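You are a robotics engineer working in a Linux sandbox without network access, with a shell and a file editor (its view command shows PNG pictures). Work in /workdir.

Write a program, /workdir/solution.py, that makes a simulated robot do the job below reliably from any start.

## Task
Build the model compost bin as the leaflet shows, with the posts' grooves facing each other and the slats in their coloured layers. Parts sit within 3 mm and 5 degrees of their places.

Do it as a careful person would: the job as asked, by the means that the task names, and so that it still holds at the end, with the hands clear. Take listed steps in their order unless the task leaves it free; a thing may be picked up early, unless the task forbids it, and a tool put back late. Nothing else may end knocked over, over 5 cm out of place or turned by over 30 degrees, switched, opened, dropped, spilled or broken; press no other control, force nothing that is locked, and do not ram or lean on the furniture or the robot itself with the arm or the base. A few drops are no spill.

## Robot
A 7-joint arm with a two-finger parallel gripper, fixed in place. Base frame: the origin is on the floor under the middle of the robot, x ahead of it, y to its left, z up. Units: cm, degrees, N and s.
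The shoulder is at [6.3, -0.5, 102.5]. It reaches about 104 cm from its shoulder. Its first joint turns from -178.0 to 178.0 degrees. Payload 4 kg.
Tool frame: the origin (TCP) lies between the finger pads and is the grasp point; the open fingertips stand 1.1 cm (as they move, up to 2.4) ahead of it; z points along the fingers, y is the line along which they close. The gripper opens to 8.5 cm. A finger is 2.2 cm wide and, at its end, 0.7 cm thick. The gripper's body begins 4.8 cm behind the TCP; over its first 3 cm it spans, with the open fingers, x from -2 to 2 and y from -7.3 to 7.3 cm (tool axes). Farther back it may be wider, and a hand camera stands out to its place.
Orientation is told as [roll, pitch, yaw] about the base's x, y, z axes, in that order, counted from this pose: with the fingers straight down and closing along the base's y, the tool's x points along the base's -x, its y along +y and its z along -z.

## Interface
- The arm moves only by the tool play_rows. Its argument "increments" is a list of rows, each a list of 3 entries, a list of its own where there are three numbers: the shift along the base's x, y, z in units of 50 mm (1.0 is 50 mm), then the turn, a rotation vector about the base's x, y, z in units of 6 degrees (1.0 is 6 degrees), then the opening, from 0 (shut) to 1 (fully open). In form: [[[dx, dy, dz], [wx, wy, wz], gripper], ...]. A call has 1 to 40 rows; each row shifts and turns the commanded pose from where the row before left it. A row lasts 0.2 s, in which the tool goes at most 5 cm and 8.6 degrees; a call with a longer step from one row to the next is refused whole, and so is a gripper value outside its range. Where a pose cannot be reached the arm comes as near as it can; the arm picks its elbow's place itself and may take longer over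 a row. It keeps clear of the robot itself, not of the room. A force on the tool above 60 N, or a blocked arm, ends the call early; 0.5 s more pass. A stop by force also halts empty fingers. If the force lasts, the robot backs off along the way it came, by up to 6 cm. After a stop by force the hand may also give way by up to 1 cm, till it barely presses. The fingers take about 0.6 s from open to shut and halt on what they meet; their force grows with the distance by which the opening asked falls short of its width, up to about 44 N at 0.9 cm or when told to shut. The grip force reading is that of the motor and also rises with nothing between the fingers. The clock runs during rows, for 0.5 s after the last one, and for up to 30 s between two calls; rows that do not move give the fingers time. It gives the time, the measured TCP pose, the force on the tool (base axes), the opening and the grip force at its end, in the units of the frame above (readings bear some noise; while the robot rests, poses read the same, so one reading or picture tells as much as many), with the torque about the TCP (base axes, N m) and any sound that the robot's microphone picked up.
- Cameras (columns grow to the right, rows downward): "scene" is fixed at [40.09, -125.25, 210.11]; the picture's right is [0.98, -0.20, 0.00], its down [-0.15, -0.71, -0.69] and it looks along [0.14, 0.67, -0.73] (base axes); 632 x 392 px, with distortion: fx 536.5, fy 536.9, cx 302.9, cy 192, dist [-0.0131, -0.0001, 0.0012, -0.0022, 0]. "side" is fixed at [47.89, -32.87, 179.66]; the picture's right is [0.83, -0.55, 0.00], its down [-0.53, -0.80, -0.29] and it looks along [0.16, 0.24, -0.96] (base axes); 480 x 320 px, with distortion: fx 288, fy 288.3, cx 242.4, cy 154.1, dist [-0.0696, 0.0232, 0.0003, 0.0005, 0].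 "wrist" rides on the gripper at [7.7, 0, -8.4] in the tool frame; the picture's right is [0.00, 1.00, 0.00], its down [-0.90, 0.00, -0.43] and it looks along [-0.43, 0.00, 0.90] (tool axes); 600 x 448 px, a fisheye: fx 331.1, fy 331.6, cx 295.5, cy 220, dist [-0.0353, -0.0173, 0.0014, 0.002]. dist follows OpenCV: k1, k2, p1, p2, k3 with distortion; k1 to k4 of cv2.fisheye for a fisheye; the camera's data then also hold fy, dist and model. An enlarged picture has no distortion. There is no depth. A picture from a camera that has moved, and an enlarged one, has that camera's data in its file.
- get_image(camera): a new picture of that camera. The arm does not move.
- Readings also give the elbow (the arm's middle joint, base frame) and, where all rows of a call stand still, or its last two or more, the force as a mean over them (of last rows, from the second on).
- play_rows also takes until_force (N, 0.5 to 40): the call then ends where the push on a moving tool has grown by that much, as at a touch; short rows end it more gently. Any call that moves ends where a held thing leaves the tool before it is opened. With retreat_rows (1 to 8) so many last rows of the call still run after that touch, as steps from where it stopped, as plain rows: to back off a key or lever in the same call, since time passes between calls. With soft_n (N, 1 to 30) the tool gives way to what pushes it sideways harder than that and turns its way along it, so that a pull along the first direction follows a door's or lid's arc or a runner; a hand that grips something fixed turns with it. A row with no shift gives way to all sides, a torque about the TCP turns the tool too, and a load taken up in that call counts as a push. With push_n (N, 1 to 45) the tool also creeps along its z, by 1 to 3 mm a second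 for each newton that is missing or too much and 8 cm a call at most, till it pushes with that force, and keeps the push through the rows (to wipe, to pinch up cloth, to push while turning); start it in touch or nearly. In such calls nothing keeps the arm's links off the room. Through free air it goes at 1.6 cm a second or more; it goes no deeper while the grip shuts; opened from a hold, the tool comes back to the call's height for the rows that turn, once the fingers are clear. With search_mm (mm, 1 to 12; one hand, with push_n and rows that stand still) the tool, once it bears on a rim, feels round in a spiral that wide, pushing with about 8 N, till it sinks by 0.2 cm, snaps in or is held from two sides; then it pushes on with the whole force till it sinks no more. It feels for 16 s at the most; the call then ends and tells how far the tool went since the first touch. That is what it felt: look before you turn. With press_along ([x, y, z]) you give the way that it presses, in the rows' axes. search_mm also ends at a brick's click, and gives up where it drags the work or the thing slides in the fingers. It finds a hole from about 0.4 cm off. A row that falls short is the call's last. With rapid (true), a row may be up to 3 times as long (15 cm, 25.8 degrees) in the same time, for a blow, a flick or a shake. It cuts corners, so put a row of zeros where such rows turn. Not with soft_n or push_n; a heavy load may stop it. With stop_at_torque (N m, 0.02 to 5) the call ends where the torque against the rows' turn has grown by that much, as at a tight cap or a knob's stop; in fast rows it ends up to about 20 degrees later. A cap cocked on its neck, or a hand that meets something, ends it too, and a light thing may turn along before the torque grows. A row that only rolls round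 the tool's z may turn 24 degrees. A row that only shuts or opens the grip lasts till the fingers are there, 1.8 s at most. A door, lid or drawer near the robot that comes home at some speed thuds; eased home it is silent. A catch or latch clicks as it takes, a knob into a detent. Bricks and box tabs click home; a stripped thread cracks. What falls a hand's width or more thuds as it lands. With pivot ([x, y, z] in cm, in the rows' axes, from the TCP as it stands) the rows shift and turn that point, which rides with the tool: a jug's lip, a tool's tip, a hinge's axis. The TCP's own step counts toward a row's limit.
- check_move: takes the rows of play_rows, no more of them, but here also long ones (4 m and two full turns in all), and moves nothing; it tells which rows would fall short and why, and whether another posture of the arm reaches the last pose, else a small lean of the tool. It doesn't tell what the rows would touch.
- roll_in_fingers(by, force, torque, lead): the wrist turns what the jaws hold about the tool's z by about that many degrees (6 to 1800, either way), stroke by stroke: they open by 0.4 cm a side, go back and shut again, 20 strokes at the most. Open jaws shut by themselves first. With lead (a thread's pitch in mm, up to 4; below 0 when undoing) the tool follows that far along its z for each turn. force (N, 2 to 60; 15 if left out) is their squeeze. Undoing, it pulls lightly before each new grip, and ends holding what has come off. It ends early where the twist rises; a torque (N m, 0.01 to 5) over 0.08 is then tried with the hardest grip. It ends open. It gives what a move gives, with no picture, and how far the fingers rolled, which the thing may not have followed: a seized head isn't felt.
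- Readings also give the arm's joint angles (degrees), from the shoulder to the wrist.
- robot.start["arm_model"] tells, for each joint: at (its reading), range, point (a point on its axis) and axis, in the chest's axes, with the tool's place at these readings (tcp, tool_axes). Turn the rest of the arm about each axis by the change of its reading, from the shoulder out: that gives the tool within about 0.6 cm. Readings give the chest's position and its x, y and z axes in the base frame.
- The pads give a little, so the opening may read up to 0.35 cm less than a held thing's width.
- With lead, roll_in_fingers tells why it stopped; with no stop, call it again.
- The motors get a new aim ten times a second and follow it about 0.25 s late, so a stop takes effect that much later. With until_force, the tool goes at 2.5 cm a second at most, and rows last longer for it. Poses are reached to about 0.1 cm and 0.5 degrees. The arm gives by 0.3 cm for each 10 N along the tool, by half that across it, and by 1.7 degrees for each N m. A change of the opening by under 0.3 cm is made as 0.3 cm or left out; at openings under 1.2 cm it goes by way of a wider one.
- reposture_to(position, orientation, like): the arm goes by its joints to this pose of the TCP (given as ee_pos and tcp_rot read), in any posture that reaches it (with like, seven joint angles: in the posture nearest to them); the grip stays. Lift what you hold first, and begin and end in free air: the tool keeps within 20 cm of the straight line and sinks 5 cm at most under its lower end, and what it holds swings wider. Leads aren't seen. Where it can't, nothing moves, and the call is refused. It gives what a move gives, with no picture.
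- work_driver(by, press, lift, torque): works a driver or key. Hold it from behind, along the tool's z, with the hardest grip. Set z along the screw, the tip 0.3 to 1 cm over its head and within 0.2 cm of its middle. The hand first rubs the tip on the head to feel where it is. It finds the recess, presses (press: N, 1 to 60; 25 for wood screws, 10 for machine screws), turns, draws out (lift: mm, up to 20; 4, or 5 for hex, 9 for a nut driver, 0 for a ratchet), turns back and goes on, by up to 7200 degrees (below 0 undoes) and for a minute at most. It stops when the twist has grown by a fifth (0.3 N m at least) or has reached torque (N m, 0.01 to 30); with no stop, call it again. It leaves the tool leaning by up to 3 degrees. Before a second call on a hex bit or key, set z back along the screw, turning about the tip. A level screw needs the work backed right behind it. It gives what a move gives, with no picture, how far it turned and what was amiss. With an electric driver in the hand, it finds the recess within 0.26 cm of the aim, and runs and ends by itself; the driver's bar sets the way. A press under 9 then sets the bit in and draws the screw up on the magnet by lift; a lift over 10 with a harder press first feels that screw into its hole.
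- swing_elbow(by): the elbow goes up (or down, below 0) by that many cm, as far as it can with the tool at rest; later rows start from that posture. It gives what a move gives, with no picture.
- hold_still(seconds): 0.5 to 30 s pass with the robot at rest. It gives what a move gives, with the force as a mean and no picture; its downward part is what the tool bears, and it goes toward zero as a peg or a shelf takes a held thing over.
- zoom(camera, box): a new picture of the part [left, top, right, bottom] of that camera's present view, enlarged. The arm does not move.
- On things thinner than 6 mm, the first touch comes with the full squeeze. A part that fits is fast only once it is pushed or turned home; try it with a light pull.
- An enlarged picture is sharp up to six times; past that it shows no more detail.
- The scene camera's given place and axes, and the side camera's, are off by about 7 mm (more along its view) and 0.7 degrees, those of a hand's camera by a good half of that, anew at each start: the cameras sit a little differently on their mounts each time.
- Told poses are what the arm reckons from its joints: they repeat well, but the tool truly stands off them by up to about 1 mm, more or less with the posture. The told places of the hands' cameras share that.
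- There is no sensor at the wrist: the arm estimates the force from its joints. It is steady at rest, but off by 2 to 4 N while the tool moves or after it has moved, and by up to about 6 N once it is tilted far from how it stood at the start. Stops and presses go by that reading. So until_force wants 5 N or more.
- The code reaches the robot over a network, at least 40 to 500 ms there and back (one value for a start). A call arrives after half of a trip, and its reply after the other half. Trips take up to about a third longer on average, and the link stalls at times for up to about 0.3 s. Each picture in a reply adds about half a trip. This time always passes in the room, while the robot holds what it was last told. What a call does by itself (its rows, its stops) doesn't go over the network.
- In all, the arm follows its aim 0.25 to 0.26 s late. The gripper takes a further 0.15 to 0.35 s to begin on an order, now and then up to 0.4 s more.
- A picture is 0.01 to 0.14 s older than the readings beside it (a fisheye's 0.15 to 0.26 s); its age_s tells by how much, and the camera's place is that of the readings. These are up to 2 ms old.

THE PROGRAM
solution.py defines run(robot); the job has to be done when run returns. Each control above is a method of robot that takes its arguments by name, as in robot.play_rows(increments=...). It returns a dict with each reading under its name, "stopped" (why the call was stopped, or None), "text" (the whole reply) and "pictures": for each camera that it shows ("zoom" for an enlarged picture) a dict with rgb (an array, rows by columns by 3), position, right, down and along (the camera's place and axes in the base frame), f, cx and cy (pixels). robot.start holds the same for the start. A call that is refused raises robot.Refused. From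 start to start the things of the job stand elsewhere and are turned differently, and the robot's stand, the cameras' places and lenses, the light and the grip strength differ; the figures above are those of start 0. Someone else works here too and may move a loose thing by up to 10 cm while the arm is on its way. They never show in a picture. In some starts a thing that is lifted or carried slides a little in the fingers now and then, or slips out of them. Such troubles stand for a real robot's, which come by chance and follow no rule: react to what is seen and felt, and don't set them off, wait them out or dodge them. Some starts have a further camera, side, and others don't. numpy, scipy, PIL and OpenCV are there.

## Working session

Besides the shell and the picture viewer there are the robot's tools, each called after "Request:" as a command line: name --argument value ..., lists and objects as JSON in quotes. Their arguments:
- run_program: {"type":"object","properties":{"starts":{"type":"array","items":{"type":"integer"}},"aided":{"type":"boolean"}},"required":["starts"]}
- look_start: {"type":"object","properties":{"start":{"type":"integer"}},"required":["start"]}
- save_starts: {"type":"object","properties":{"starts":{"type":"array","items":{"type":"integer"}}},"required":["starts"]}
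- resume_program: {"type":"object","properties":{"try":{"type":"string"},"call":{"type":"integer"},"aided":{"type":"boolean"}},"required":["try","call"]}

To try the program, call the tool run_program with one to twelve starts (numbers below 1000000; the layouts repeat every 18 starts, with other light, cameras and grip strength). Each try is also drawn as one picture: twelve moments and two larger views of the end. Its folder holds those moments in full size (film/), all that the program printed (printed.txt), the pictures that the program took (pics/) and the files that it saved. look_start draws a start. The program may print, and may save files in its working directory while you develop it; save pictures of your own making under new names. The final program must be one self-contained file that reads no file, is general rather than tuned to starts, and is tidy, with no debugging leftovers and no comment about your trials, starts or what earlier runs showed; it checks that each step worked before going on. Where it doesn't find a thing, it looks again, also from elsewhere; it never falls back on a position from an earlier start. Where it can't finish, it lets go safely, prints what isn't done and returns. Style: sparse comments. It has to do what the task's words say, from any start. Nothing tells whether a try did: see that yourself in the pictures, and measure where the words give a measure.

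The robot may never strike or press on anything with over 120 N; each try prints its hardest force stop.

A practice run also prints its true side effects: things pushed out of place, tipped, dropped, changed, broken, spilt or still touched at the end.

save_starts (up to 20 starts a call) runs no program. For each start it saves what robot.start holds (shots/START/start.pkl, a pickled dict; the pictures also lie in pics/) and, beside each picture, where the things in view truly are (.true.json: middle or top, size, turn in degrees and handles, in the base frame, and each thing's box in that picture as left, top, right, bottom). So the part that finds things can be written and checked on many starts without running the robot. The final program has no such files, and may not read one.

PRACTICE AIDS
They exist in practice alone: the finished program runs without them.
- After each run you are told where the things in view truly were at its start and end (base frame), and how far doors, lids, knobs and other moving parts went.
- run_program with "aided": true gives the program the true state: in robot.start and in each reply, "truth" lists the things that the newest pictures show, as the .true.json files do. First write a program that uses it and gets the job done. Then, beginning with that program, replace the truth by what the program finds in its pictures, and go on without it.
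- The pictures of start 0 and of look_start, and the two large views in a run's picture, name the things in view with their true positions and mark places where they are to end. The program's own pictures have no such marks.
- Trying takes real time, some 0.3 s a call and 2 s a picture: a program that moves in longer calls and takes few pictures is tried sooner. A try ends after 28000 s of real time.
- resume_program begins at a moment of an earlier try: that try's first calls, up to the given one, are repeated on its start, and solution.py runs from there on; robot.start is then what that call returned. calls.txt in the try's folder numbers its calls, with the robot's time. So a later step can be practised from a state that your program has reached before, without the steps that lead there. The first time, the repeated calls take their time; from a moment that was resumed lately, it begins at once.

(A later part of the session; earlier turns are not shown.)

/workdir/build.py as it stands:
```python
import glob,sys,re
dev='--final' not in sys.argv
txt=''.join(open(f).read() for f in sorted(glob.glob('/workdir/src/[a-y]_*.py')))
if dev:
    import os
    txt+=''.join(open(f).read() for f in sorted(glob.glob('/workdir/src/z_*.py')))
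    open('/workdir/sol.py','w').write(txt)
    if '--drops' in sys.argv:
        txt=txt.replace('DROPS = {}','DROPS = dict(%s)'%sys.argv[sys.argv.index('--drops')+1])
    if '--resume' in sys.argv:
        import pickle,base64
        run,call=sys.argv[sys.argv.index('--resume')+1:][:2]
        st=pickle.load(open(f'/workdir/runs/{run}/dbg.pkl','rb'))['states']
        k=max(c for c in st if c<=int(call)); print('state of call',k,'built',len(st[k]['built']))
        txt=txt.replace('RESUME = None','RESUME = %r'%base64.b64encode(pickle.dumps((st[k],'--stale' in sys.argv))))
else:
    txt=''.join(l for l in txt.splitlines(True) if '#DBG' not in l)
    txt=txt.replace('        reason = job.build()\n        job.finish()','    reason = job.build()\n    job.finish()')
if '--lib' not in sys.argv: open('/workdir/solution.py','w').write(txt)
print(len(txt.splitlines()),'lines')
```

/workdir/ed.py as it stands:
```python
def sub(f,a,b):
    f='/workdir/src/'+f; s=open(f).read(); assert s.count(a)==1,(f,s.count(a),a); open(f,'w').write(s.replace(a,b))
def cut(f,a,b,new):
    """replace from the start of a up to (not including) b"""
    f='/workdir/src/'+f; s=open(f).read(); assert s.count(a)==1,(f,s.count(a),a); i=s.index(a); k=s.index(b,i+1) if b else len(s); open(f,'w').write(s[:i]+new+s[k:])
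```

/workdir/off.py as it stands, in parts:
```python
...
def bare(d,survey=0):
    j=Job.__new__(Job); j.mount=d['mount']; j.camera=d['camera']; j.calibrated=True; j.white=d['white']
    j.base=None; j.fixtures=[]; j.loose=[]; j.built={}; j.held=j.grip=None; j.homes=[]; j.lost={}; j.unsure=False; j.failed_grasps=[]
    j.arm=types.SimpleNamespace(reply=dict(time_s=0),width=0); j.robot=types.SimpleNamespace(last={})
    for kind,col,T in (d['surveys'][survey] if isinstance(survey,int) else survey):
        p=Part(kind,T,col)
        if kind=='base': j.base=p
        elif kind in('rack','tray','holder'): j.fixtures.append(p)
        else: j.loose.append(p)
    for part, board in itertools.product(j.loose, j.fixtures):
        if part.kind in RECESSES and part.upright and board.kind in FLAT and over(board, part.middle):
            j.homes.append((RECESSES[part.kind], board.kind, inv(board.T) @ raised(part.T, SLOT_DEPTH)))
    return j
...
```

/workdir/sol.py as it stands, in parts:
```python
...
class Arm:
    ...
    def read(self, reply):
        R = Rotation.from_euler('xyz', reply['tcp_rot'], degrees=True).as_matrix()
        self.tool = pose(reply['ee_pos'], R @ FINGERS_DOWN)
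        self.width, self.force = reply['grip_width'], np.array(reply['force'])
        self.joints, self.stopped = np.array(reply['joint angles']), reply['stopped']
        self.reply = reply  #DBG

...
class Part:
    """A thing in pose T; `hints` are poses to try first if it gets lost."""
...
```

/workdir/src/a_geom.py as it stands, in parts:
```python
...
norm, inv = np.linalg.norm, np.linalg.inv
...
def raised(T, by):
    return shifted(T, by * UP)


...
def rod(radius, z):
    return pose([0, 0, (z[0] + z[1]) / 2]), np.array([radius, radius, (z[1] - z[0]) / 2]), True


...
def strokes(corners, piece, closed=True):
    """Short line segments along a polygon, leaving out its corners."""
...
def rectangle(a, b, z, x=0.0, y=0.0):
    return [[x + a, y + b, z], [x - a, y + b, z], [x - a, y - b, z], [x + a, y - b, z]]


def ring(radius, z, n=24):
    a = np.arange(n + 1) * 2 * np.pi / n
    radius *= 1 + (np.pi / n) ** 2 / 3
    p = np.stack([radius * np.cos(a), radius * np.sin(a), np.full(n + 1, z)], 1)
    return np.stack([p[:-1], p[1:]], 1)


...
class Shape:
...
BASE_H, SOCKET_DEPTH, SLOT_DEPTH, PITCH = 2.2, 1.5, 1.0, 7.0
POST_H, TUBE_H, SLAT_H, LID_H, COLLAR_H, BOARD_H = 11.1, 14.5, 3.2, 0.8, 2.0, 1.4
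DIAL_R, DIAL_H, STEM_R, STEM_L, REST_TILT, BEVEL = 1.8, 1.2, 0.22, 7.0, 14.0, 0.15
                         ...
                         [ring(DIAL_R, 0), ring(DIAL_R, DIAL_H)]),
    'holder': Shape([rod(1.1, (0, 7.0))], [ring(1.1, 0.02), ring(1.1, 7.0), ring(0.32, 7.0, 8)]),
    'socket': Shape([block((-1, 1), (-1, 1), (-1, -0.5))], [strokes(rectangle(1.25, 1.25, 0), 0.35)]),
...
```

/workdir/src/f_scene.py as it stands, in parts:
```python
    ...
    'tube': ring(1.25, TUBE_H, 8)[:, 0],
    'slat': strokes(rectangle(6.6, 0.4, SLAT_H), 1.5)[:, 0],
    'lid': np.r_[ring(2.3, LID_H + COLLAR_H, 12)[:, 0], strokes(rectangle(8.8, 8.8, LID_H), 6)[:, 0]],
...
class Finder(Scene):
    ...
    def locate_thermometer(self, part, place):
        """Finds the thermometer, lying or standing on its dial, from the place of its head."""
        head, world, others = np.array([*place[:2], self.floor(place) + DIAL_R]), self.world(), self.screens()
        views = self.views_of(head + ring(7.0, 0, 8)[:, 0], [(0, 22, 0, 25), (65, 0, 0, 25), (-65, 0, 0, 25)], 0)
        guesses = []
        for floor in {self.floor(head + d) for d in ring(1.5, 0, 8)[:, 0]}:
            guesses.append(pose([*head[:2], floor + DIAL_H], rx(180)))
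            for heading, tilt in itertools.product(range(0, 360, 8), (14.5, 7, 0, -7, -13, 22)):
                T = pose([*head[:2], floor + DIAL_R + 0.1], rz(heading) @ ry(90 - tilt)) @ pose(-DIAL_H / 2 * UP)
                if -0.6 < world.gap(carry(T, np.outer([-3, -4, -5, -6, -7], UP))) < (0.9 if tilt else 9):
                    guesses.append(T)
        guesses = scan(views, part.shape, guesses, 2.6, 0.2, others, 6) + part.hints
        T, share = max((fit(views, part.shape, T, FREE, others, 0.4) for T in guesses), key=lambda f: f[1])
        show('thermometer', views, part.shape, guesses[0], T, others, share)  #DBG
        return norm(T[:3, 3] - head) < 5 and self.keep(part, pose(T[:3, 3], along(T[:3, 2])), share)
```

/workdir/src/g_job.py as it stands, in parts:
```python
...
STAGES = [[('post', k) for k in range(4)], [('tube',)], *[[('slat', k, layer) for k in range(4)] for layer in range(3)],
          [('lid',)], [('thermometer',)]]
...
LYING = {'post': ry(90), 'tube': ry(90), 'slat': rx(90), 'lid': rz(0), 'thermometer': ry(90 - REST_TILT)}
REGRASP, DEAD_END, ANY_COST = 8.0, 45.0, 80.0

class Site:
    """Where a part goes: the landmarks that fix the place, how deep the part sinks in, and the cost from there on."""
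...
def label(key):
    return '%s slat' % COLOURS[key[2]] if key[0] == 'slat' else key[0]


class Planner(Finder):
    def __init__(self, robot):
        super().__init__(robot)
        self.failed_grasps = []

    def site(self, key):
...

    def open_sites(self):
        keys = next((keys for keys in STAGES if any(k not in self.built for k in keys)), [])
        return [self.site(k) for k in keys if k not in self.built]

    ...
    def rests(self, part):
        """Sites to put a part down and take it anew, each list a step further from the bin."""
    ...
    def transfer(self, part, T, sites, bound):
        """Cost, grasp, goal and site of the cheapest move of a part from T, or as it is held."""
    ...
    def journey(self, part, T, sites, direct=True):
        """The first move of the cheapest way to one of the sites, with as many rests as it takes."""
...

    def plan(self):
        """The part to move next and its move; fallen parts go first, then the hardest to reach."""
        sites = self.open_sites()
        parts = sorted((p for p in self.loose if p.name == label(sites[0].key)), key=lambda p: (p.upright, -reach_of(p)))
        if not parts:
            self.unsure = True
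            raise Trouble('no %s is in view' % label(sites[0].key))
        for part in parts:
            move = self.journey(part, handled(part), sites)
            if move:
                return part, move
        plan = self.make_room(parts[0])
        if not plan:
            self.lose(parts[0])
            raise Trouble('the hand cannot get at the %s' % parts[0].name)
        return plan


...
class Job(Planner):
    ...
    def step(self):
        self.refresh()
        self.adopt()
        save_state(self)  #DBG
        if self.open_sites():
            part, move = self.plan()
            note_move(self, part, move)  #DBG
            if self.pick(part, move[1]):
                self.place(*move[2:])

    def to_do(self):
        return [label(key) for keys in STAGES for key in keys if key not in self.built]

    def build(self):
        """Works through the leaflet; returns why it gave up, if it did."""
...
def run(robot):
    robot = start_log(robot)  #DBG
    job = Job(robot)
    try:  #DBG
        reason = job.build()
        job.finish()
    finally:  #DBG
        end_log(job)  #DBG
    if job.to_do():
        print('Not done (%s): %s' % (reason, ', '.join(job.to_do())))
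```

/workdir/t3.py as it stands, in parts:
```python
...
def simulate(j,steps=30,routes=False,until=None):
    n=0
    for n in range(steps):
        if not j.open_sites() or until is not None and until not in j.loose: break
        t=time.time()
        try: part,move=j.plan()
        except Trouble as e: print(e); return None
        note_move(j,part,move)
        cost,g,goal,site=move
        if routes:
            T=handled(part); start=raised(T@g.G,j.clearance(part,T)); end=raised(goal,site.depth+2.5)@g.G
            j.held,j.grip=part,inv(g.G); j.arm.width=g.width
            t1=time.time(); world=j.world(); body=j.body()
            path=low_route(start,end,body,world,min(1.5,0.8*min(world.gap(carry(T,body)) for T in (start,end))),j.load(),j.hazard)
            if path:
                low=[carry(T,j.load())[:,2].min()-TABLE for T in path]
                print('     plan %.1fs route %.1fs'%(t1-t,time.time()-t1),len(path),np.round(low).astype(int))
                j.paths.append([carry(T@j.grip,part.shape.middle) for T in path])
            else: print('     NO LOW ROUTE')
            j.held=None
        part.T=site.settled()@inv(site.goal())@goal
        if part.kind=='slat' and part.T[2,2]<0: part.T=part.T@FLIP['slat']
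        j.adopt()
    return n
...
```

```bash
cd /workdir && python - <<'E'
from ed import *
sub('g_job.py',"        self.failed_grasps = []\n","        self.failed_grasps, self.rescues = [], 3\n")
sub('g_job.py','''    def plan(self):
        """The part to move next and its move; fallen parts go first, then the hardest to reach."""
        sites = self.open_sites()
''','''    def rescue(self):
        """A move that gets the thermometer out of a corner that the finished bin would close."""
        part = next((p for p in self.loose if p.kind == 'thermometer'), None)
        if not part or not self.rescues or ('slat', 0, 0) in self.built:
            return None
        loose, built = self.loose, self.built
        self.loose, self.built = [part], dict(built)
        for key in self.to_do()[:-1]:
            self.built[key] = Part(key[0], self.site(key).goal())
        later = self.journey(part, part.T, self.open_sites())
        self.loose, self.built = loose, built
        if later and later[0] < HARD:
            return None
        stands = [Site(lambda p=p: raised(p.T, HOLDER_H), STEM_L, [p]) for p in self.fixtures if p.kind == 'holder']
        move = self.journey(part, part.T, stands or next(self.rests(part)))
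        self.rescues -= bool(move)
        return move and (part, move)

    def plan(self):
        """The part to move next and its move; fallen parts go first, then the hardest to reach."""
        sites = self.open_sites()
''')
sub('g_job.py',"            part, move = self.plan()\n","            part, move = self.rescue() or self.plan()\n")
sub('g_job.py',"REGRASP, DEAD_END, ANY_COST = 8.0, 45.0, 80.0","REGRASP, HARD, DEAD_END, ANY_COST = 8.0, 24.0, 45.0, 80.0")
sub('g_job.py','''    def to_do(self):
        return [label(key) for keys in STAGES for key in keys if key not in self.built]

''','')
sub('g_job.py','''    def open_sites(self):''','''    def to_do(self):
        return [key for keys in STAGES for key in keys if key not in self.built]

    def open_sites(self):''')
sub('g_job.py',"', '.join(job.to_do())","', '.join(map(label, job.to_do()))")
sub('a_geom.py',"'holder': Shape([rod(1.1, (0, 7.0))], [ring(1.1, 0.02), ring(1.1, 7.0), ring(0.32, 7.0, 8)]),","'holder': Shape([rod(1.1, (0, HOLDER_H))], [ring(1.1, 0.02), ring(1.1, HOLDER_H), ring(0.32, HOLDER_H, 8)]),")
sub('a_geom.py',"POST_H, TUBE_H, SLAT_H, LID_H, COLLAR_H, BOARD_H = 11.1, 14.5, 3.2, 0.8, 2.0, 1.4","POST_H, TUBE_H, SLAT_H, LID_H, COLLAR_H, BOARD_H, HOLDER_H = 11.1, 14.5, 3.2, 0.8, 2.0, 1.4, 7.0")
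sub('f_scene.py',"    'slat': strokes(rectangle(6.6, 0.4, SLAT_H), 1.5)[:, 0],","    'holder': ring(1.25, HOLDER_H, 8)[:, 0],\n    'slat': strokes(rectangle(6.6, 0.4, SLAT_H), 1.5)[:, 0],")
sub('f_scene.py',"norm(T[:3, 3] - head) < 5 and","norm(T[:2, 3] - head[:2]) < 5 and")
sub('f_scene.py',"        guesses = []\n        for floor in {","        guesses = [raised(p.T, HOLDER_H) for p in self.fixtures if p.kind == 'holder' and norm(p.T[:2, 3] - head[:2]) < 4]\n        for floor in {")
s=open('off.py').read().replace("j.failed_grasps=[]","j.failed_grasps=[]; j.rescues=3"); open('off.py','w').write(s)
s=open('t3.py').read().replace("part,move=j.plan()","part,move=j.rescue() or j.plan()"); open('t3.py','w').write(s)
E
python build.py --lib; python t3.py 015_start10 | grep -E "thermo|NO LOW|post|tube" | cut -c1-170; python t3.py 015_start7 015_start4 | grep -E "thermo|NO LOW"| cut -c1-170
```

```text
2086 lines
== rest z76 [ 48.83 -43.7 ] thermometer [ 62.72 -30.68  75.89] z91 cost 62.2 leans -9 16 w 0.4 [-2.39  0.   -1.36] t 0 real 5 call 0
== ('post', 0) post [ 43.9  -53.27  79.97] z0 cost 0.0 leans 0 0 w 2.4 [0.   0.   8.99] t 0 real 5 call 0
== ('post', 1) post [ 44.13 -46.48  79.98] z0 cost 0.0 leans -0 0 w 2.4 [0.   0.   8.99] t 0 real 5 call 0
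== ('post', 3) post [ 44.33 -39.7   79.96] z0 cost 0.0 leans 0 0 w 2.4 [0.   0.   8.99] t 0 real 6 call 0
== ('post', 2) post [ 44.52 -32.88  79.96] z0 cost 0.0 leans 0 0 w 2.4 [0.   0.   8.99] t 0 real 6 call 0
== ('tube',) tube [ 53.36 -33.2   81.73] z0 cost 0.0 leans 0 0 w 2.2 [ 0.   0.  12.4] t 0 real 6 call 0
== ('thermometer',) thermometer [ 50.08 -41.52  76.47] z76 cost 5.4 leans 46 -30 w 3.6 [-0.62 -0.17  2.41] t 0 real 17 call 0
== rest z100 [ 48.89 -51.11] thermometer [ 55.99 -21.17  77.86] z180 cost 19.7 leans -21 59 w 0.4 [ 0.29 -0.5  -7.41] t 0 real 35 call 0
== ('thermometer',) thermometer [ 50.5  -48.29  76.48] z76 cost 5.8 leans -4 72 w 3.6 [ 0.61 -1.06  1.7 ] t 0 real 35 call 0
== rest z76 [ 53.92 -48.32] thermometer [ 55.78 -30.55  76.41] z77 cost 12.6 leans 7 8 w 3.6 [-1.28  0.    0.73] t 0 real 59 call 0
== ('thermometer',) thermometer [ 56.1  -47.06  76.51] z76 cost 4.5 leans 64 -12 w 3.6 [-0.27  0.    2.26] t 0 real 59 call 0
```

```bash
cd /workdir && python - <<'E'
from ed import *
cut('g_job.py',"        if not part or not self.rescues","    def plan(self):",'''        if not part or not self.rescues or any(key[0] == 'slat' for key in self.built):
            return None
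        loose, built, rests = self.loose, self.built, next(self.rests(part))
        self.loose, self.built = [part], dict(built)
        for key in self.to_do()[:-1]:
            self.built[key] = Part(key[0], self.site(key).goal())
        easy = (self.journey(part, part.T, self.open_sites()) or [HARD])[0] < HARD
        for rest in [] if easy else rests:
            rest.cost = (self.transfer(part, rest.settled(), self.open_sites(), HARD) or [HARD])[0]
        self.loose, self.built = loose, built
        move = None if easy else self.transfer(part, part.T, rests, ANY_COST)
        self.rescues -= bool(move)
        return move and (part, move)

''')
sub('a_geom.py',"'holder': Shape([rod(1.1, (0, HOLDER_H))], [ring(1.1, 0.02), ring(1.1, HOLDER_H), ring(0.32, HOLDER_H, 8)]),","'holder': Shape([rod(1.1, (0, 7.0))], [ring(1.1, 0.02), ring(1.1, 7.0), ring(0.32, 7.0, 8)]),")
sub('a_geom.py',"POST_H, TUBE_H, SLAT_H, LID_H, COLLAR_H, BOARD_H, HOLDER_H = 11.1, 14.5, 3.2, 0.8, 2.0, 1.4, 7.0","POST_H, TUBE_H, SLAT_H, LID_H, COLLAR_H, BOARD_H = 11.1, 14.5, 3.2, 0.8, 2.0, 1.4")
sub('f_scene.py',"    'holder': ring(1.25, HOLDER_H, 8)[:, 0],\n","")
sub('f_scene.py',"guesses = [raised(p.T, HOLDER_H) for p in self.fixtures","guesses = [raised(p.T, STEM_L) for p in self.fixtures")
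E
python build.py --lib; python t3.py 015_start10 | grep -E "thermo|NO LOW" | cut -c1-170; python build.py --drops "post=0.25,tube=0.4,slat=0.12,most=2"
```

```text
2084 lines
== rest z76 [ 48.83 -43.7 ] thermometer [ 62.72 -30.68  75.89] z91 cost 14.6 leans -9 16 w 0.4 [-2.39  0.   -1.36] t 0 real 6 call 0
== ('thermometer',) thermometer [ 50.08 -41.52  76.47] z76 cost 5.4 leans 46 -30 w 3.6 [-0.62 -0.17  2.41] t 0 real 28 call 0
2084 lines
```

Request:
run_program --starts '[3,4,5,7,8,10,11,13]' --aided true

```text
start 3: the program ran to its end; ended at 2002 s after 944 calls; force stops 0; side effects: none; picture: runs/017_start3/film.png
truly, at the start (base frame, cm): compost bin base middle [56.6, -9.6, 75.1], turned 90.0 degrees; brown slat middle [68.5, 11.0, 76.0], turned -90.0 degrees; brown slat middle [73.5, 11.0, 76.0], turned -90.0 degrees; brown slat middle [48.5, 11.0, 76.0], turned -90.0 degrees; brown slat middle [53.5, 11.0, 76.0], turned -90.0 degrees; green slat middle [53.5, 26.7, 76.0], turned -90.0 degrees; green slat middle [58.5, 26.7, 76.0], turned -90.0 degrees; green slat middle [63.5, 26.7, 76.0], turned -90.0 degrees; green slat middle [63.5, 11.0, 76.0], turned -90.0 degrees; yellow slat middle [48.5, 26.7, 76.0], turned -90.0 degrees; yellow slat middle [73.5, 26.7, 76.0], turned -90.0 degrees; yellow slat middle [58.5, 11.0, 76.0], turned -90.0 degrees; yellow slat middle [68.5, 26.7, 76.0], turned -90.0 degrees; grooved post middle [48.4, -27.2, 79.9], turned -4.0 degrees; grooved post middle [48.0, -34.0, 79.9], turned -94.0 degrees; grooved post middle [47.5, -40.8, 79.9], turned 176.0 degrees
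truly, at the end (base frame, cm): compost bin base middle [56.6, -9.6, 75.1], turned 90.0 degrees; brown slat middle [49.7, -9.7, 77.8], turned 91.0 degrees; brown slat middle [63.7, -9.6, 77.8], turned 91.0 degrees; brown slat middle [56.7, -16.6, 77.8], turned 1.0 degrees; brown slat middle [56.6, -2.7, 77.8], turned -179.0 degrees; green slat middle [56.6, -2.7, 81.0], turned 0.0 degrees; green slat middle [63.6, -9.6, 81.0], turned 91.0 degrees; green slat middle [49.6, -9.7, 81.0], turned -90.0 degrees; green slat middle [56.7, -16.7, 81.0], turned 1.0 degrees; yellow slat middle [63.6, -9.6, 84.2], turned -89.0 degrees; yellow slat middle [49.7, -9.7, 84.2], turned 91.0 degrees; yellow slat middle [56.5, -2.7, 84.2], turned -180.0 degrees; yellow slat middle [56.7, -16.6, 84.2], turned -180.0 degrees; grooved post middle [63.6, -2.6, 80.3], turned -180.0 degrees; grooved post middle [63.7, -16.6, 80.3], turned 91.0 degrees; grooved post middle [49.5, -2.7, 80.3], turned -90.0 degrees
trouble: harness drop
trouble: harness drop
trouble: a part slipped out of the fingers
trouble: a part slipped out of the fingers
trouble: the yellow slat does not go in
trouble: the fingers missed the lid
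trouble: the tube is not where it was
trouble: the hand cannot get at the tube
built 19 real 2414 s waiting 2141 sim 2002.1 pics 207

start 4: the program ran to its end; ended at 2043 s after 1001 calls; force stops 0; side effects: none; picture: runs/017_start4/film.png
truly, at the start (base frame, cm): compost bin base middle [53.7, -14.7, 75.1], turned -93.0 degrees; brown slat middle [63.5, 6.0, 76.0], turned -90.0 degrees; brown slat middle [68.5, 6.0, 76.0], turned -90.0 degrees; brown slat middle [43.5, 6.0, 76.0], turned -90.0 degrees; brown slat middle [48.5, 6.0, 76.0], turned -90.0 degrees; green slat middle [48.5, 21.7, 76.0], turned -90.0 degrees; green slat middle [53.5, 21.7, 76.0], turned -90.0 degrees; green slat middle [58.5, 21.7, 76.0], turned -90.0 degrees; green slat middle [58.5, 6.0, 76.0], turned -90.0 degrees; yellow slat middle [43.5, 21.7, 76.0], turned -90.0 degrees; yellow slat middle [68.5, 21.7, 76.0], turned -90.0 degrees; yellow slat middle [53.5, 6.0, 76.0], turned -90.0 degrees; yellow slat middle [63.5, 21.7, 76.0], turned -90.0 degrees; grooved post middle [41.9, -31.9, 79.9], turned -2.0 degrees; grooved post middle [41.6, -38.7, 79.9], turned -92.0 degrees; grooved post middle [41.4, -45.5, 79.9], turned 178.0 degrees
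truly, at the end (base frame, cm): compost bin base middle [53.7, -14.7, 75.1], turned -93.0 degrees; brown slat middle [60.7, -15.1, 77.8], turned 87.0 degrees; brown slat middle [46.7, -14.3, 77.8], turned -93.0 degrees; brown slat middle [53.3, -21.7, 77.8], turned -3.0 degrees; brown slat middle [54.1, -7.8, 77.8], turned 177.0 degrees; green slat middle [54.1, -7.7, 81.0], turned -3.0 degrees; green slat middle [53.3, -21.7, 81.0], turned 177.0 degrees; green slat middle [46.7, -14.3, 81.0], turned 87.0 degrees; green slat middle [60.7, -15.2, 81.0], turned 87.0 degrees; yellow slat middle [60.7, -15.1, 84.2], turned -94.0 degrees; yellow slat middle [54.1, -7.8, 84.2], turned -3.0 degrees; yellow slat middle [46.7, -14.3, 84.2], turned 87.0 degrees; yellow slat middle [53.3, -21.7, 84.2], turned -3.0 degrees; grooved post middle [60.3, -22.1, 80.3], turned 87.0 degrees; grooved post middle [61.1, -8.1, 80.3], turned 177.0 degrees; grooved post middle [47.0, -7.3, 80.3], turned -93.0 degrees
trouble: harness drop
trouble: harness drop
trouble: a part slipped out of the fingers
trouble: a part slipped out of the fingers
trouble: a part slipped out of the fingers
trouble: a part slipped out of the fingers
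trouble: a part slipped out of the fingers
trouble: the hand cannot get at the yellow slat
trouble: the hand cannot get at the yellow slat
trouble: the hand cannot get at the yellow slat
trouble: the yellow slat does not go in
built 19 real 2493 s waiting 2213 sim 2042.8 pics 216

start 5: the program ran to its end; ended at 1485 s after 777 calls; force stops 0; side effects: none; picture: runs/017_start5/film.png
truly, at the start (base frame, cm): compost bin base middle [57.1, 0.0, 75.1], turned -89.0 degrees; brown slat middle [63.5, 21.0, 76.0], turned -90.0 degrees; brown slat middle [68.5, 21.0, 76.0], turned -90.0 degrees; brown slat middle [43.5, 21.0, 76.0], turned -90.0 degrees; brown slat middle [48.5, 21.0, 76.0], turned -90.0 degrees; green slat middle [48.5, 36.7, 76.0], turned -90.0 degrees; green slat middle [53.5, 36.7, 76.0], turned -90.0 degrees; green slat middle [58.5, 36.7, 76.0], turned -90.0 degrees; green slat middle [58.5, 21.0, 76.0], turned -90.0 degrees; yellow slat middle [43.5, 36.7, 76.0], turned -90.0 degrees; yellow slat middle [68.5, 36.7, 76.0], turned -90.0 degrees; yellow slat middle [53.5, 21.0, 76.0], turned -90.0 degrees; yellow slat middle [63.5, 36.7, 76.0], turned -90.0 degrees; grooved post middle [41.9, -16.3, 79.9], turned -3.0 degrees; grooved post middle [41.5, -23.1, 79.9], turned -93.0 degrees; grooved post middle [41.1, -29.9, 79.9], turned 177.0 degrees
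truly, at the end (base frame, cm): compost bin base middle [57.1, 0.0, 75.1], turned -89.0 degrees; brown slat middle [50.1, -0.1, 77.8], turned -89.0 degrees; brown slat middle [64.1, 0.1, 77.8], turned -89.0 degrees; brown slat middle [57.3, -7.0, 77.8], turned -179.0 degrees; brown slat middle [57.1, 7.0, 77.8], turned -179.0 degrees; green slat middle [57.0, 7.0, 81.0], turned -179.0 degrees; green slat middle [50.2, -0.1, 81.0], turned -89.0 degrees; green slat middle [64.2, 0.1, 81.0], turned 91.0 degrees; green slat middle [57.3, -7.0, 81.0], turned -179.0 degrees; yellow slat middle [50.2, -0.1, 84.2], turned -89.0 degrees; yellow slat middle [57.1, 7.0, 84.2], turned -179.0 degrees; yellow slat middle [57.3, -7.0, 84.2], turned 1.0 degrees; yellow slat middle [64.2, 0.1, 84.2], turned 91.0 degrees; grooved post middle [50.2, -7.1, 80.3], turned 1.0 degrees; grooved post middle [50.0, 6.9, 80.3], turned -89.0 degrees; grooved post middle [64.2, -6.9, 80.3], turned 91.0 degrees
trouble: harness drop
trouble: harness drop
trouble: a part slipped out of the fingers
trouble: a part slipped out of the fingers
trouble: a part slipped out of the fingers
built 19 real 1864 s waiting 1640 sim 1485.2 pics 157

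start 7: the program ran to its end; ended at 1836 s after 775 calls; force stops 0; side effects: none; picture: runs/017_start7/film.png
truly, at the start (base frame, cm): compost bin base middle [52.3, -9.0, 75.1], turned -175.0 degrees; brown slat middle [58.5, 11.0, 76.0], turned -90.0 degrees; brown slat middle [63.5, 11.0, 76.0], turned -90.0 degrees; brown slat middle [38.5, 11.0, 76.0], turned -90.0 degrees; brown slat middle [43.5, 11.0, 76.0], turned -90.0 degrees; green slat middle [43.5, 26.7, 76.0], turned -90.0 degrees; green slat middle [48.5, 26.7, 76.0], turned -90.0 degrees; green slat middle [53.5, 26.7, 76.0], turned -90.0 degrees; green slat middle [53.5, 11.0, 76.0], turned -90.0 degrees; yellow slat middle [38.5, 26.7, 76.0], turned -90.0 degrees; yellow slat middle [63.5, 26.7, 76.0], turned -90.0 degrees; yellow slat middle [48.5, 11.0, 76.0], turned -90.0 degrees; yellow slat middle [58.5, 26.7, 76.0], turned -90.0 degrees; grooved post middle [38.7, -25.9, 79.9], turned -8.0 degrees; grooved post middle [37.7, -32.6, 79.9], turned -98.0 degrees; grooved post middle [36.8, -39.3, 79.9], turned 172.0 degrees
truly, at the end (base frame, cm): compost bin base middle [52.3, -9.0, 75.1], turned -175.0 degrees; brown slat middle [45.4, -9.8, 77.8], turned -85.0 degrees; brown slat middle [59.3, -8.4, 77.8], turned -85.0 degrees; brown slat middle [53.0, -16.1, 77.8], turned -175.0 degrees; brown slat middle [51.7, -2.1, 77.8], turned -175.0 degrees; green slat middle [52.9, -16.0, 81.0], turned 5.0 degrees; green slat middle [59.2, -8.4, 81.0], turned 95.0 degrees; green slat middle [45.4, -9.8, 81.0], turned -85.0 degrees; green slat middle [51.7, -2.1, 81.0], turned 5.0 degrees; yellow slat middle [51.7, -2.1, 84.2], turned 5.0 degrees; yellow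 slat middle [59.3, -8.4, 84.2], turned 95.0 degrees; yellow slat middle [52.9, -16.0, 84.2], turned -174.0 degrees; yellow slat middle [45.4, -9.8, 84.2], turned -85.0 degrees; grooved post middle [58.6, -1.5, 80.3], turned -175.0 degrees; grooved post middle [44.7, -2.7, 80.3], turned -85.0 degrees; grooved post middle [46.0, -16.7, 80.3], turned 5.0 degrees
trouble: harness drop
trouble: a part slipped out of the fingers
trouble: a part slipped out of the fingers
trouble: harness drop
trouble: a part slipped out of the fingers
built 19 real 2135 s waiting 1873 sim 1835.6 pics 161

start 8: the program ran to its end; ended at 1795 s after 783 calls; force stops 0; side effects: none; picture: runs/017_start8/film.png
truly, at the start (base frame, cm): compost bin base middle [51.7, 0.2, 75.1], turned 9.0 degrees; brown slat middle [62.9, 20.6, 76.0], turned -90.0 degrees; brown slat middle [67.9, 20.6, 76.0], turned -90.0 degrees; brown slat middle [42.9, 20.8, 76.0], turned -90.0 degrees; brown slat middle [47.9, 20.7, 76.0], turned -90.0 degrees; green slat middle [48.0, 36.4, 76.0], turned -90.0 degrees; green slat middle [53.0, 36.4, 76.0], turned -90.0 degrees; green slat middle [58.0, 36.3, 76.0], turned -90.0 degrees; green slat middle [57.9, 20.6, 76.0], turned -90.0 degrees; yellow slat middle [43.0, 36.5, 76.0], turned -90.0 degrees; yellow slat middle [68.0, 36.3, 76.0], turned -90.0 degrees; yellow slat middle [52.9, 20.7, 76.0], turned -90.0 degrees; yellow slat middle [63.0, 36.3, 76.0], turned -90.0 degrees; grooved post middle [42.9, -17.0, 79.9], turned -2.0 degrees; grooved post middle [42.7, -23.8, 79.9], turned -92.0 degrees; grooved post middle [42.4, -30.6, 79.9], turned 178.0 degrees
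truly, at the end (base frame, cm): compost bin base middle [51.7, 0.2, 75.1], turned 9.0 degrees; brown slat middle [44.8, -0.9, 77.8], turned -81.0 degrees; brown slat middle [58.7, 1.3, 77.8], turned 99.0 degrees; brown slat middle [50.6, 7.1, 77.8], turned -171.0 degrees; brown slat middle [52.9, -6.7, 77.8], turned -171.0 degrees; green slat middle [50.6, 7.1, 81.0], turned 9.0 degrees; green slat middle [52.9, -6.7, 81.0], turned 9.0 degrees; green slat middle [44.8, -0.9, 81.0], turned 99.0 degrees; green slat middle [58.7, 1.3, 81.0], turned -80.0 degrees; yellow slat middle [58.6, 1.3, 84.2], turned 99.0 degrees; yellow slat middle [50.6, 7.1, 84.2], turned -171.0 degrees; yellow slat middle [64.8, -2.7, 74.3], turned -81.0 degrees; yellow slat middle [52.8, -6.7, 84.2], turned -171.0 degrees; grooved post middle [59.8, -5.6, 80.4], turned 99.0 degrees; grooved post middle [43.7, 6.0, 80.3], turned -81.0 degrees; grooved post middle [57.5, 8.2, 80.3], turned -171.0 degrees
trouble: harness drop
trouble: a part slipped out of the fingers
trouble: harness drop
trouble: a part slipped out of the fingers
trouble: a part slipped out of the fingers
trouble: a part slipped out of the fingers
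trouble: a part slipped out of the fingers
trouble: the hand cannot get at the yellow slat
trouble: the hand cannot get at the yellow slat
trouble: the hand cannot get at the yellow slat
trouble: the hand cannot get at the yellow slat
trouble: the hand cannot get at the yellow slat
built 16 real 1982 s waiting 1703 sim 1794.9 pics 169
Not done (the hand cannot get at the yellow slat): yellow slat, lid, thermometer

start 10: the program ran to its end; ended at 1636 s after 721 calls; force stops 0; side effects: none; picture: runs/017_start10/film.png
truly, at the start (base frame, cm): compost bin base middle [57.2, -15.8, 75.1], turned -92.0 degrees; brown slat middle [62.3, 5.2, 76.0], turned -92.0 degrees; brown slat middle [67.3, 5.0, 76.0], turned -92.0 degrees; brown slat middle [42.3, 5.8, 76.0], turned -92.0 degrees; brown slat middle [47.3, 5.6, 76.0], turned -92.0 degrees; green slat middle [47.7, 21.3, 76.0], turned -92.0 degrees; green slat middle [52.7, 21.2, 76.0], turned -92.0 degrees; green slat middle [57.7, 21.0, 76.0], turned -92.0 degrees; green slat middle [57.3, 5.3, 76.0], turned -92.0 degrees; yellow slat middle [42.7, 21.5, 76.0], turned -92.0 degrees; yellow slat middle [67.7, 20.7, 76.0], turned -92.0 degrees; yellow slat middle [52.3, 5.5, 76.0], turned -92.0 degrees; yellow slat middle [62.7, 20.9, 76.0], turned -92.0 degrees; grooved post middle [44.3, -32.9, 79.9], turned -2.0 degrees; grooved post middle [44.1, -39.7, 79.9], turned -92.0 degrees; grooved post middle [43.9, -46.5, 79.9], turned 178.0 degrees
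truly, at the end (base frame, cm): compost bin base middle [57.2, -15.8, 75.1], turned -92.0 degrees; brown slat middle [64.2, -16.1, 77.8], turned -92.0 degrees; brown slat middle [50.3, -15.6, 77.8], turned 88.0 degrees; brown slat middle [57.5, -8.9, 77.8], turned -2.0 degrees; brown slat middle [57.1, -22.9, 77.8], turned -2.0 degrees; green slat middle [57.5, -8.9, 81.0], turned -2.0 degrees; green slat middle [57.1, -22.9, 81.0], turned -2.0 degrees; green slat middle [50.3, -15.7, 81.0], turned -92.0 degrees; green slat middle [64.3, -16.1, 81.0], turned 88.0 degrees; yellow slat middle [50.2, -15.7, 84.2], turned 88.0 degrees; yellow slat middle [57.5, -8.8, 84.2], turned 178.0 degrees; yellow slat middle [64.3, -16.1, 84.2], turned -92.0 degrees; yellow slat middle [57.1, -22.9, 84.2], turned -2.0 degrees; grooved post middle [64.0, -23.1, 80.3], turned 88.0 degrees; grooved post middle [50.0, -22.6, 80.3], turned -2.0 degrees; grooved post middle [64.5, -9.1, 80.3], turned 178.0 degrees
trouble: harness drop
trouble: harness drop
built 19 real 1946 s waiting 1703 sim 1636.3 pics 146

start 11: the program ran to its end; ended at 1155 s after 480 calls; force stops 0; side effects: none; picture: runs/017_start11/film.png
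truly, at the start (base frame, cm): compost bin base middle [60.8, -4.2, 75.1], turned -90.0 degrees; brown slat middle [67.9, 15.3, 76.0], turned -92.0 degrees; brown slat middle [72.9, 15.1, 76.0], turned -92.0 degrees; brown slat middle [47.9, 15.9, 76.0], turned -92.0 degrees; brown slat middle [52.9, 15.7, 76.0], turned -92.0 degrees; green slat middle [53.4, 31.4, 76.0], turned -92.0 degrees; green slat middle [58.4, 31.3, 76.0], turned -92.0 degrees; green slat middle [63.4, 31.1, 76.0], turned -92.0 degrees; green slat middle [62.9, 15.4, 76.0], turned -92.0 degrees; yellow slat middle [48.4, 31.6, 76.0], turned -92.0 degrees; yellow slat middle [73.4, 30.8, 76.0], turned -92.0 degrees; yellow slat middle [57.9, 15.6, 76.0], turned -92.0 degrees; yellow slat middle [68.4, 31.0, 76.0], turned -92.0 degrees; grooved post middle [48.2, -23.4, 79.9], turned 3.0 degrees; grooved post middle [48.5, -30.2, 79.9], turned -87.0 degrees; grooved post middle [48.8, -37.0, 79.9], turned -177.0 degrees
truly, at the end (base frame, cm): compost bin base middle [60.8, -4.2, 75.1], turned -90.0 degrees; brown slat middle [67.9, -4.2, 77.8], turned 90.0 degrees; brown slat middle [71.5, -5.8, 75.6], turned -90.0 degrees; brown slat middle [60.9, -11.2, 77.8], turned 180.0 degrees; brown slat middle [53.9, -4.2, 77.8], turned 90.0 degrees; green slat middle [53.4, 31.4, 76.0], turned -92.0 degrees; green slat middle [58.4, 31.3, 76.0], turned -92.0 degrees; green slat middle [63.4, 31.1, 76.0], turned -92.0 degrees; green slat middle [62.9, 15.4, 76.0], turned -92.0 degrees; yellow slat middle [48.4, 31.6, 76.0], turned -92.0 degrees; yellow slat middle [73.4, 30.8, 76.0], turned -92.0 degrees; yellow slat middle [57.9, 15.6, 76.0], turned -92.0 degrees; yellow slat middle [68.4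, 31.0, 76.0], turned -92.0 degrees; grooved post middle [53.8, -11.2, 80.3], turned 0.0 degrees; grooved post middle [67.9, 2.8, 80.3], turned -180.0 degrees; grooved post middle [67.9, -11.2, 80.3], turned 90.0 degrees
trouble: harness drop
trouble: harness drop
trouble: the hand cannot get at the brown slat
trouble: the hand cannot get at the brown slat
trouble: the hand cannot get at the brown slat
trouble: the hand cannot get at the brown slat
trouble: the hand cannot get at the brown slat
trouble: the hand cannot get at the brown slat
built 8 real 1384 s waiting 1011 sim 1154.6 pics 101
Not done (the hand cannot get at the brown slat): brown slat, green slat, green slat, green slat, green slat, yellow slat, yellow slat, yellow slat, yellow slat, lid, thermometer

start 13: the program ran to its end; ended at 1227 s after 594 calls; force stops 0; side effects: none; picture: runs/017_start13/film.png
truly, at the start (base frame, cm): compost bin base middle [55.1, -4.0, 75.1], turned -90.0 degrees; brown slat middle [63.5, 16.0, 76.0], turned -90.0 degrees; brown slat middle [68.5, 16.0, 76.0], turned -90.0 degrees; brown slat middle [43.5, 16.0, 76.0], turned -90.0 degrees; brown slat middle [48.5, 16.0, 76.0], turned -90.0 degrees; green slat middle [48.5, 31.7, 76.0], turned -90.0 degrees; green slat middle [53.5, 31.7, 76.0], turned -90.0 degrees; green slat middle [58.5, 31.7, 76.0], turned -90.0 degrees; green slat middle [58.5, 16.0, 76.0], turned -90.0 degrees; yellow slat middle [43.5, 31.7, 76.0], turned -90.0 degrees; yellow slat middle [68.5, 31.7, 76.0], turned -90.0 degrees; yellow slat middle [53.5, 16.0, 76.0], turned -90.0 degrees; yellow slat middle [63.5, 31.7, 76.0], turned -90.0 degrees; grooved post middle [44.0, -22.4, 79.9], turned -3.0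 degrees; grooved post middle [43.6, -29.2, 79.9], turned -93.0 degrees; grooved post middle [43.3, -36.0, 79.9], turned 177.0 degrees
truly, at the end (base frame, cm): compost bin base middle [55.1, -4.0, 75.1], turned -90.0 degrees; brown slat middle [69.0, 16.0, 75.5], turned -61.0 degrees; brown slat middle [62.0, -4.0, 77.8], turned 90.0 degrees; brown slat middle [43.5, 16.0, 76.0], turned -90.0 degrees; brown slat middle [48.5, 16.0, 76.0], turned -90.0 degrees; green slat middle [48.5, 31.7, 76.0], turned -90.0 degrees; green slat middle [53.5, 31.7, 76.0], turned -90.0 degrees; green slat middle [58.5, 31.7, 76.0], turned -90.0 degrees; green slat middle [58.2, 16.0, 76.0], turned -90.0 degrees; yellow slat middle [43.5, 31.7, 76.0], turned -90.0 degrees; yellow slat middle [68.5, 31.7, 76.0], turned -90.0 degrees; yellow slat middle [53.5, 16.0, 76.0], turned -90.0 degrees; yellow slat middle [63.5, 31.7, 76.0], turned -90.0 degrees; grooved post middle [62.0, 3.1, 80.3], turned -180.0 degrees; grooved post middle [48.1, 3.0, 80.3], turned -90.0 degrees; grooved post middle [48.1, -11.1, 80.3], turned 0.0 degrees
trouble: harness drop
trouble: harness drop
trouble: a part slipped out of the fingers
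trouble: the fingers missed the brown slat
trouble: the fingers missed the brown slat
trouble: the fingers missed the brown slat
trouble: the fingers missed the brown slat
trouble: the fingers missed the brown slat
built 6 real 1288 s waiting 999 sim 1227.2 pics 140
Not done (the fingers missed the brown slat): brown slat, brown slat, brown slat, green slat, green slat, green slat, green slat, yellow slat, yellow slat, yellow slat, yellow slat, lid, thermometer
```

```bash
cd /workdir && ls runs | tail -20 && wc -l src/*.py
```

```text
015_start11
015_start13
015_start14
015_start2
015_start3
015_start4
015_start5
015_start7
015_start8
015_start9
016_start0
016_start3
017_start10
017_start11
017_start13
017_start3
017_start4
017_start5
017_start7
017_start8
   269 src/a_geom.py
   190 src/b_vision.py
   158 src/c_detect.py
   162 src/d_arm.py
   217 src/e_plan.py
   495 src/f_scene.py
   412 src/g_job.py
   181 src/z_dbg.py
  2084 total
```

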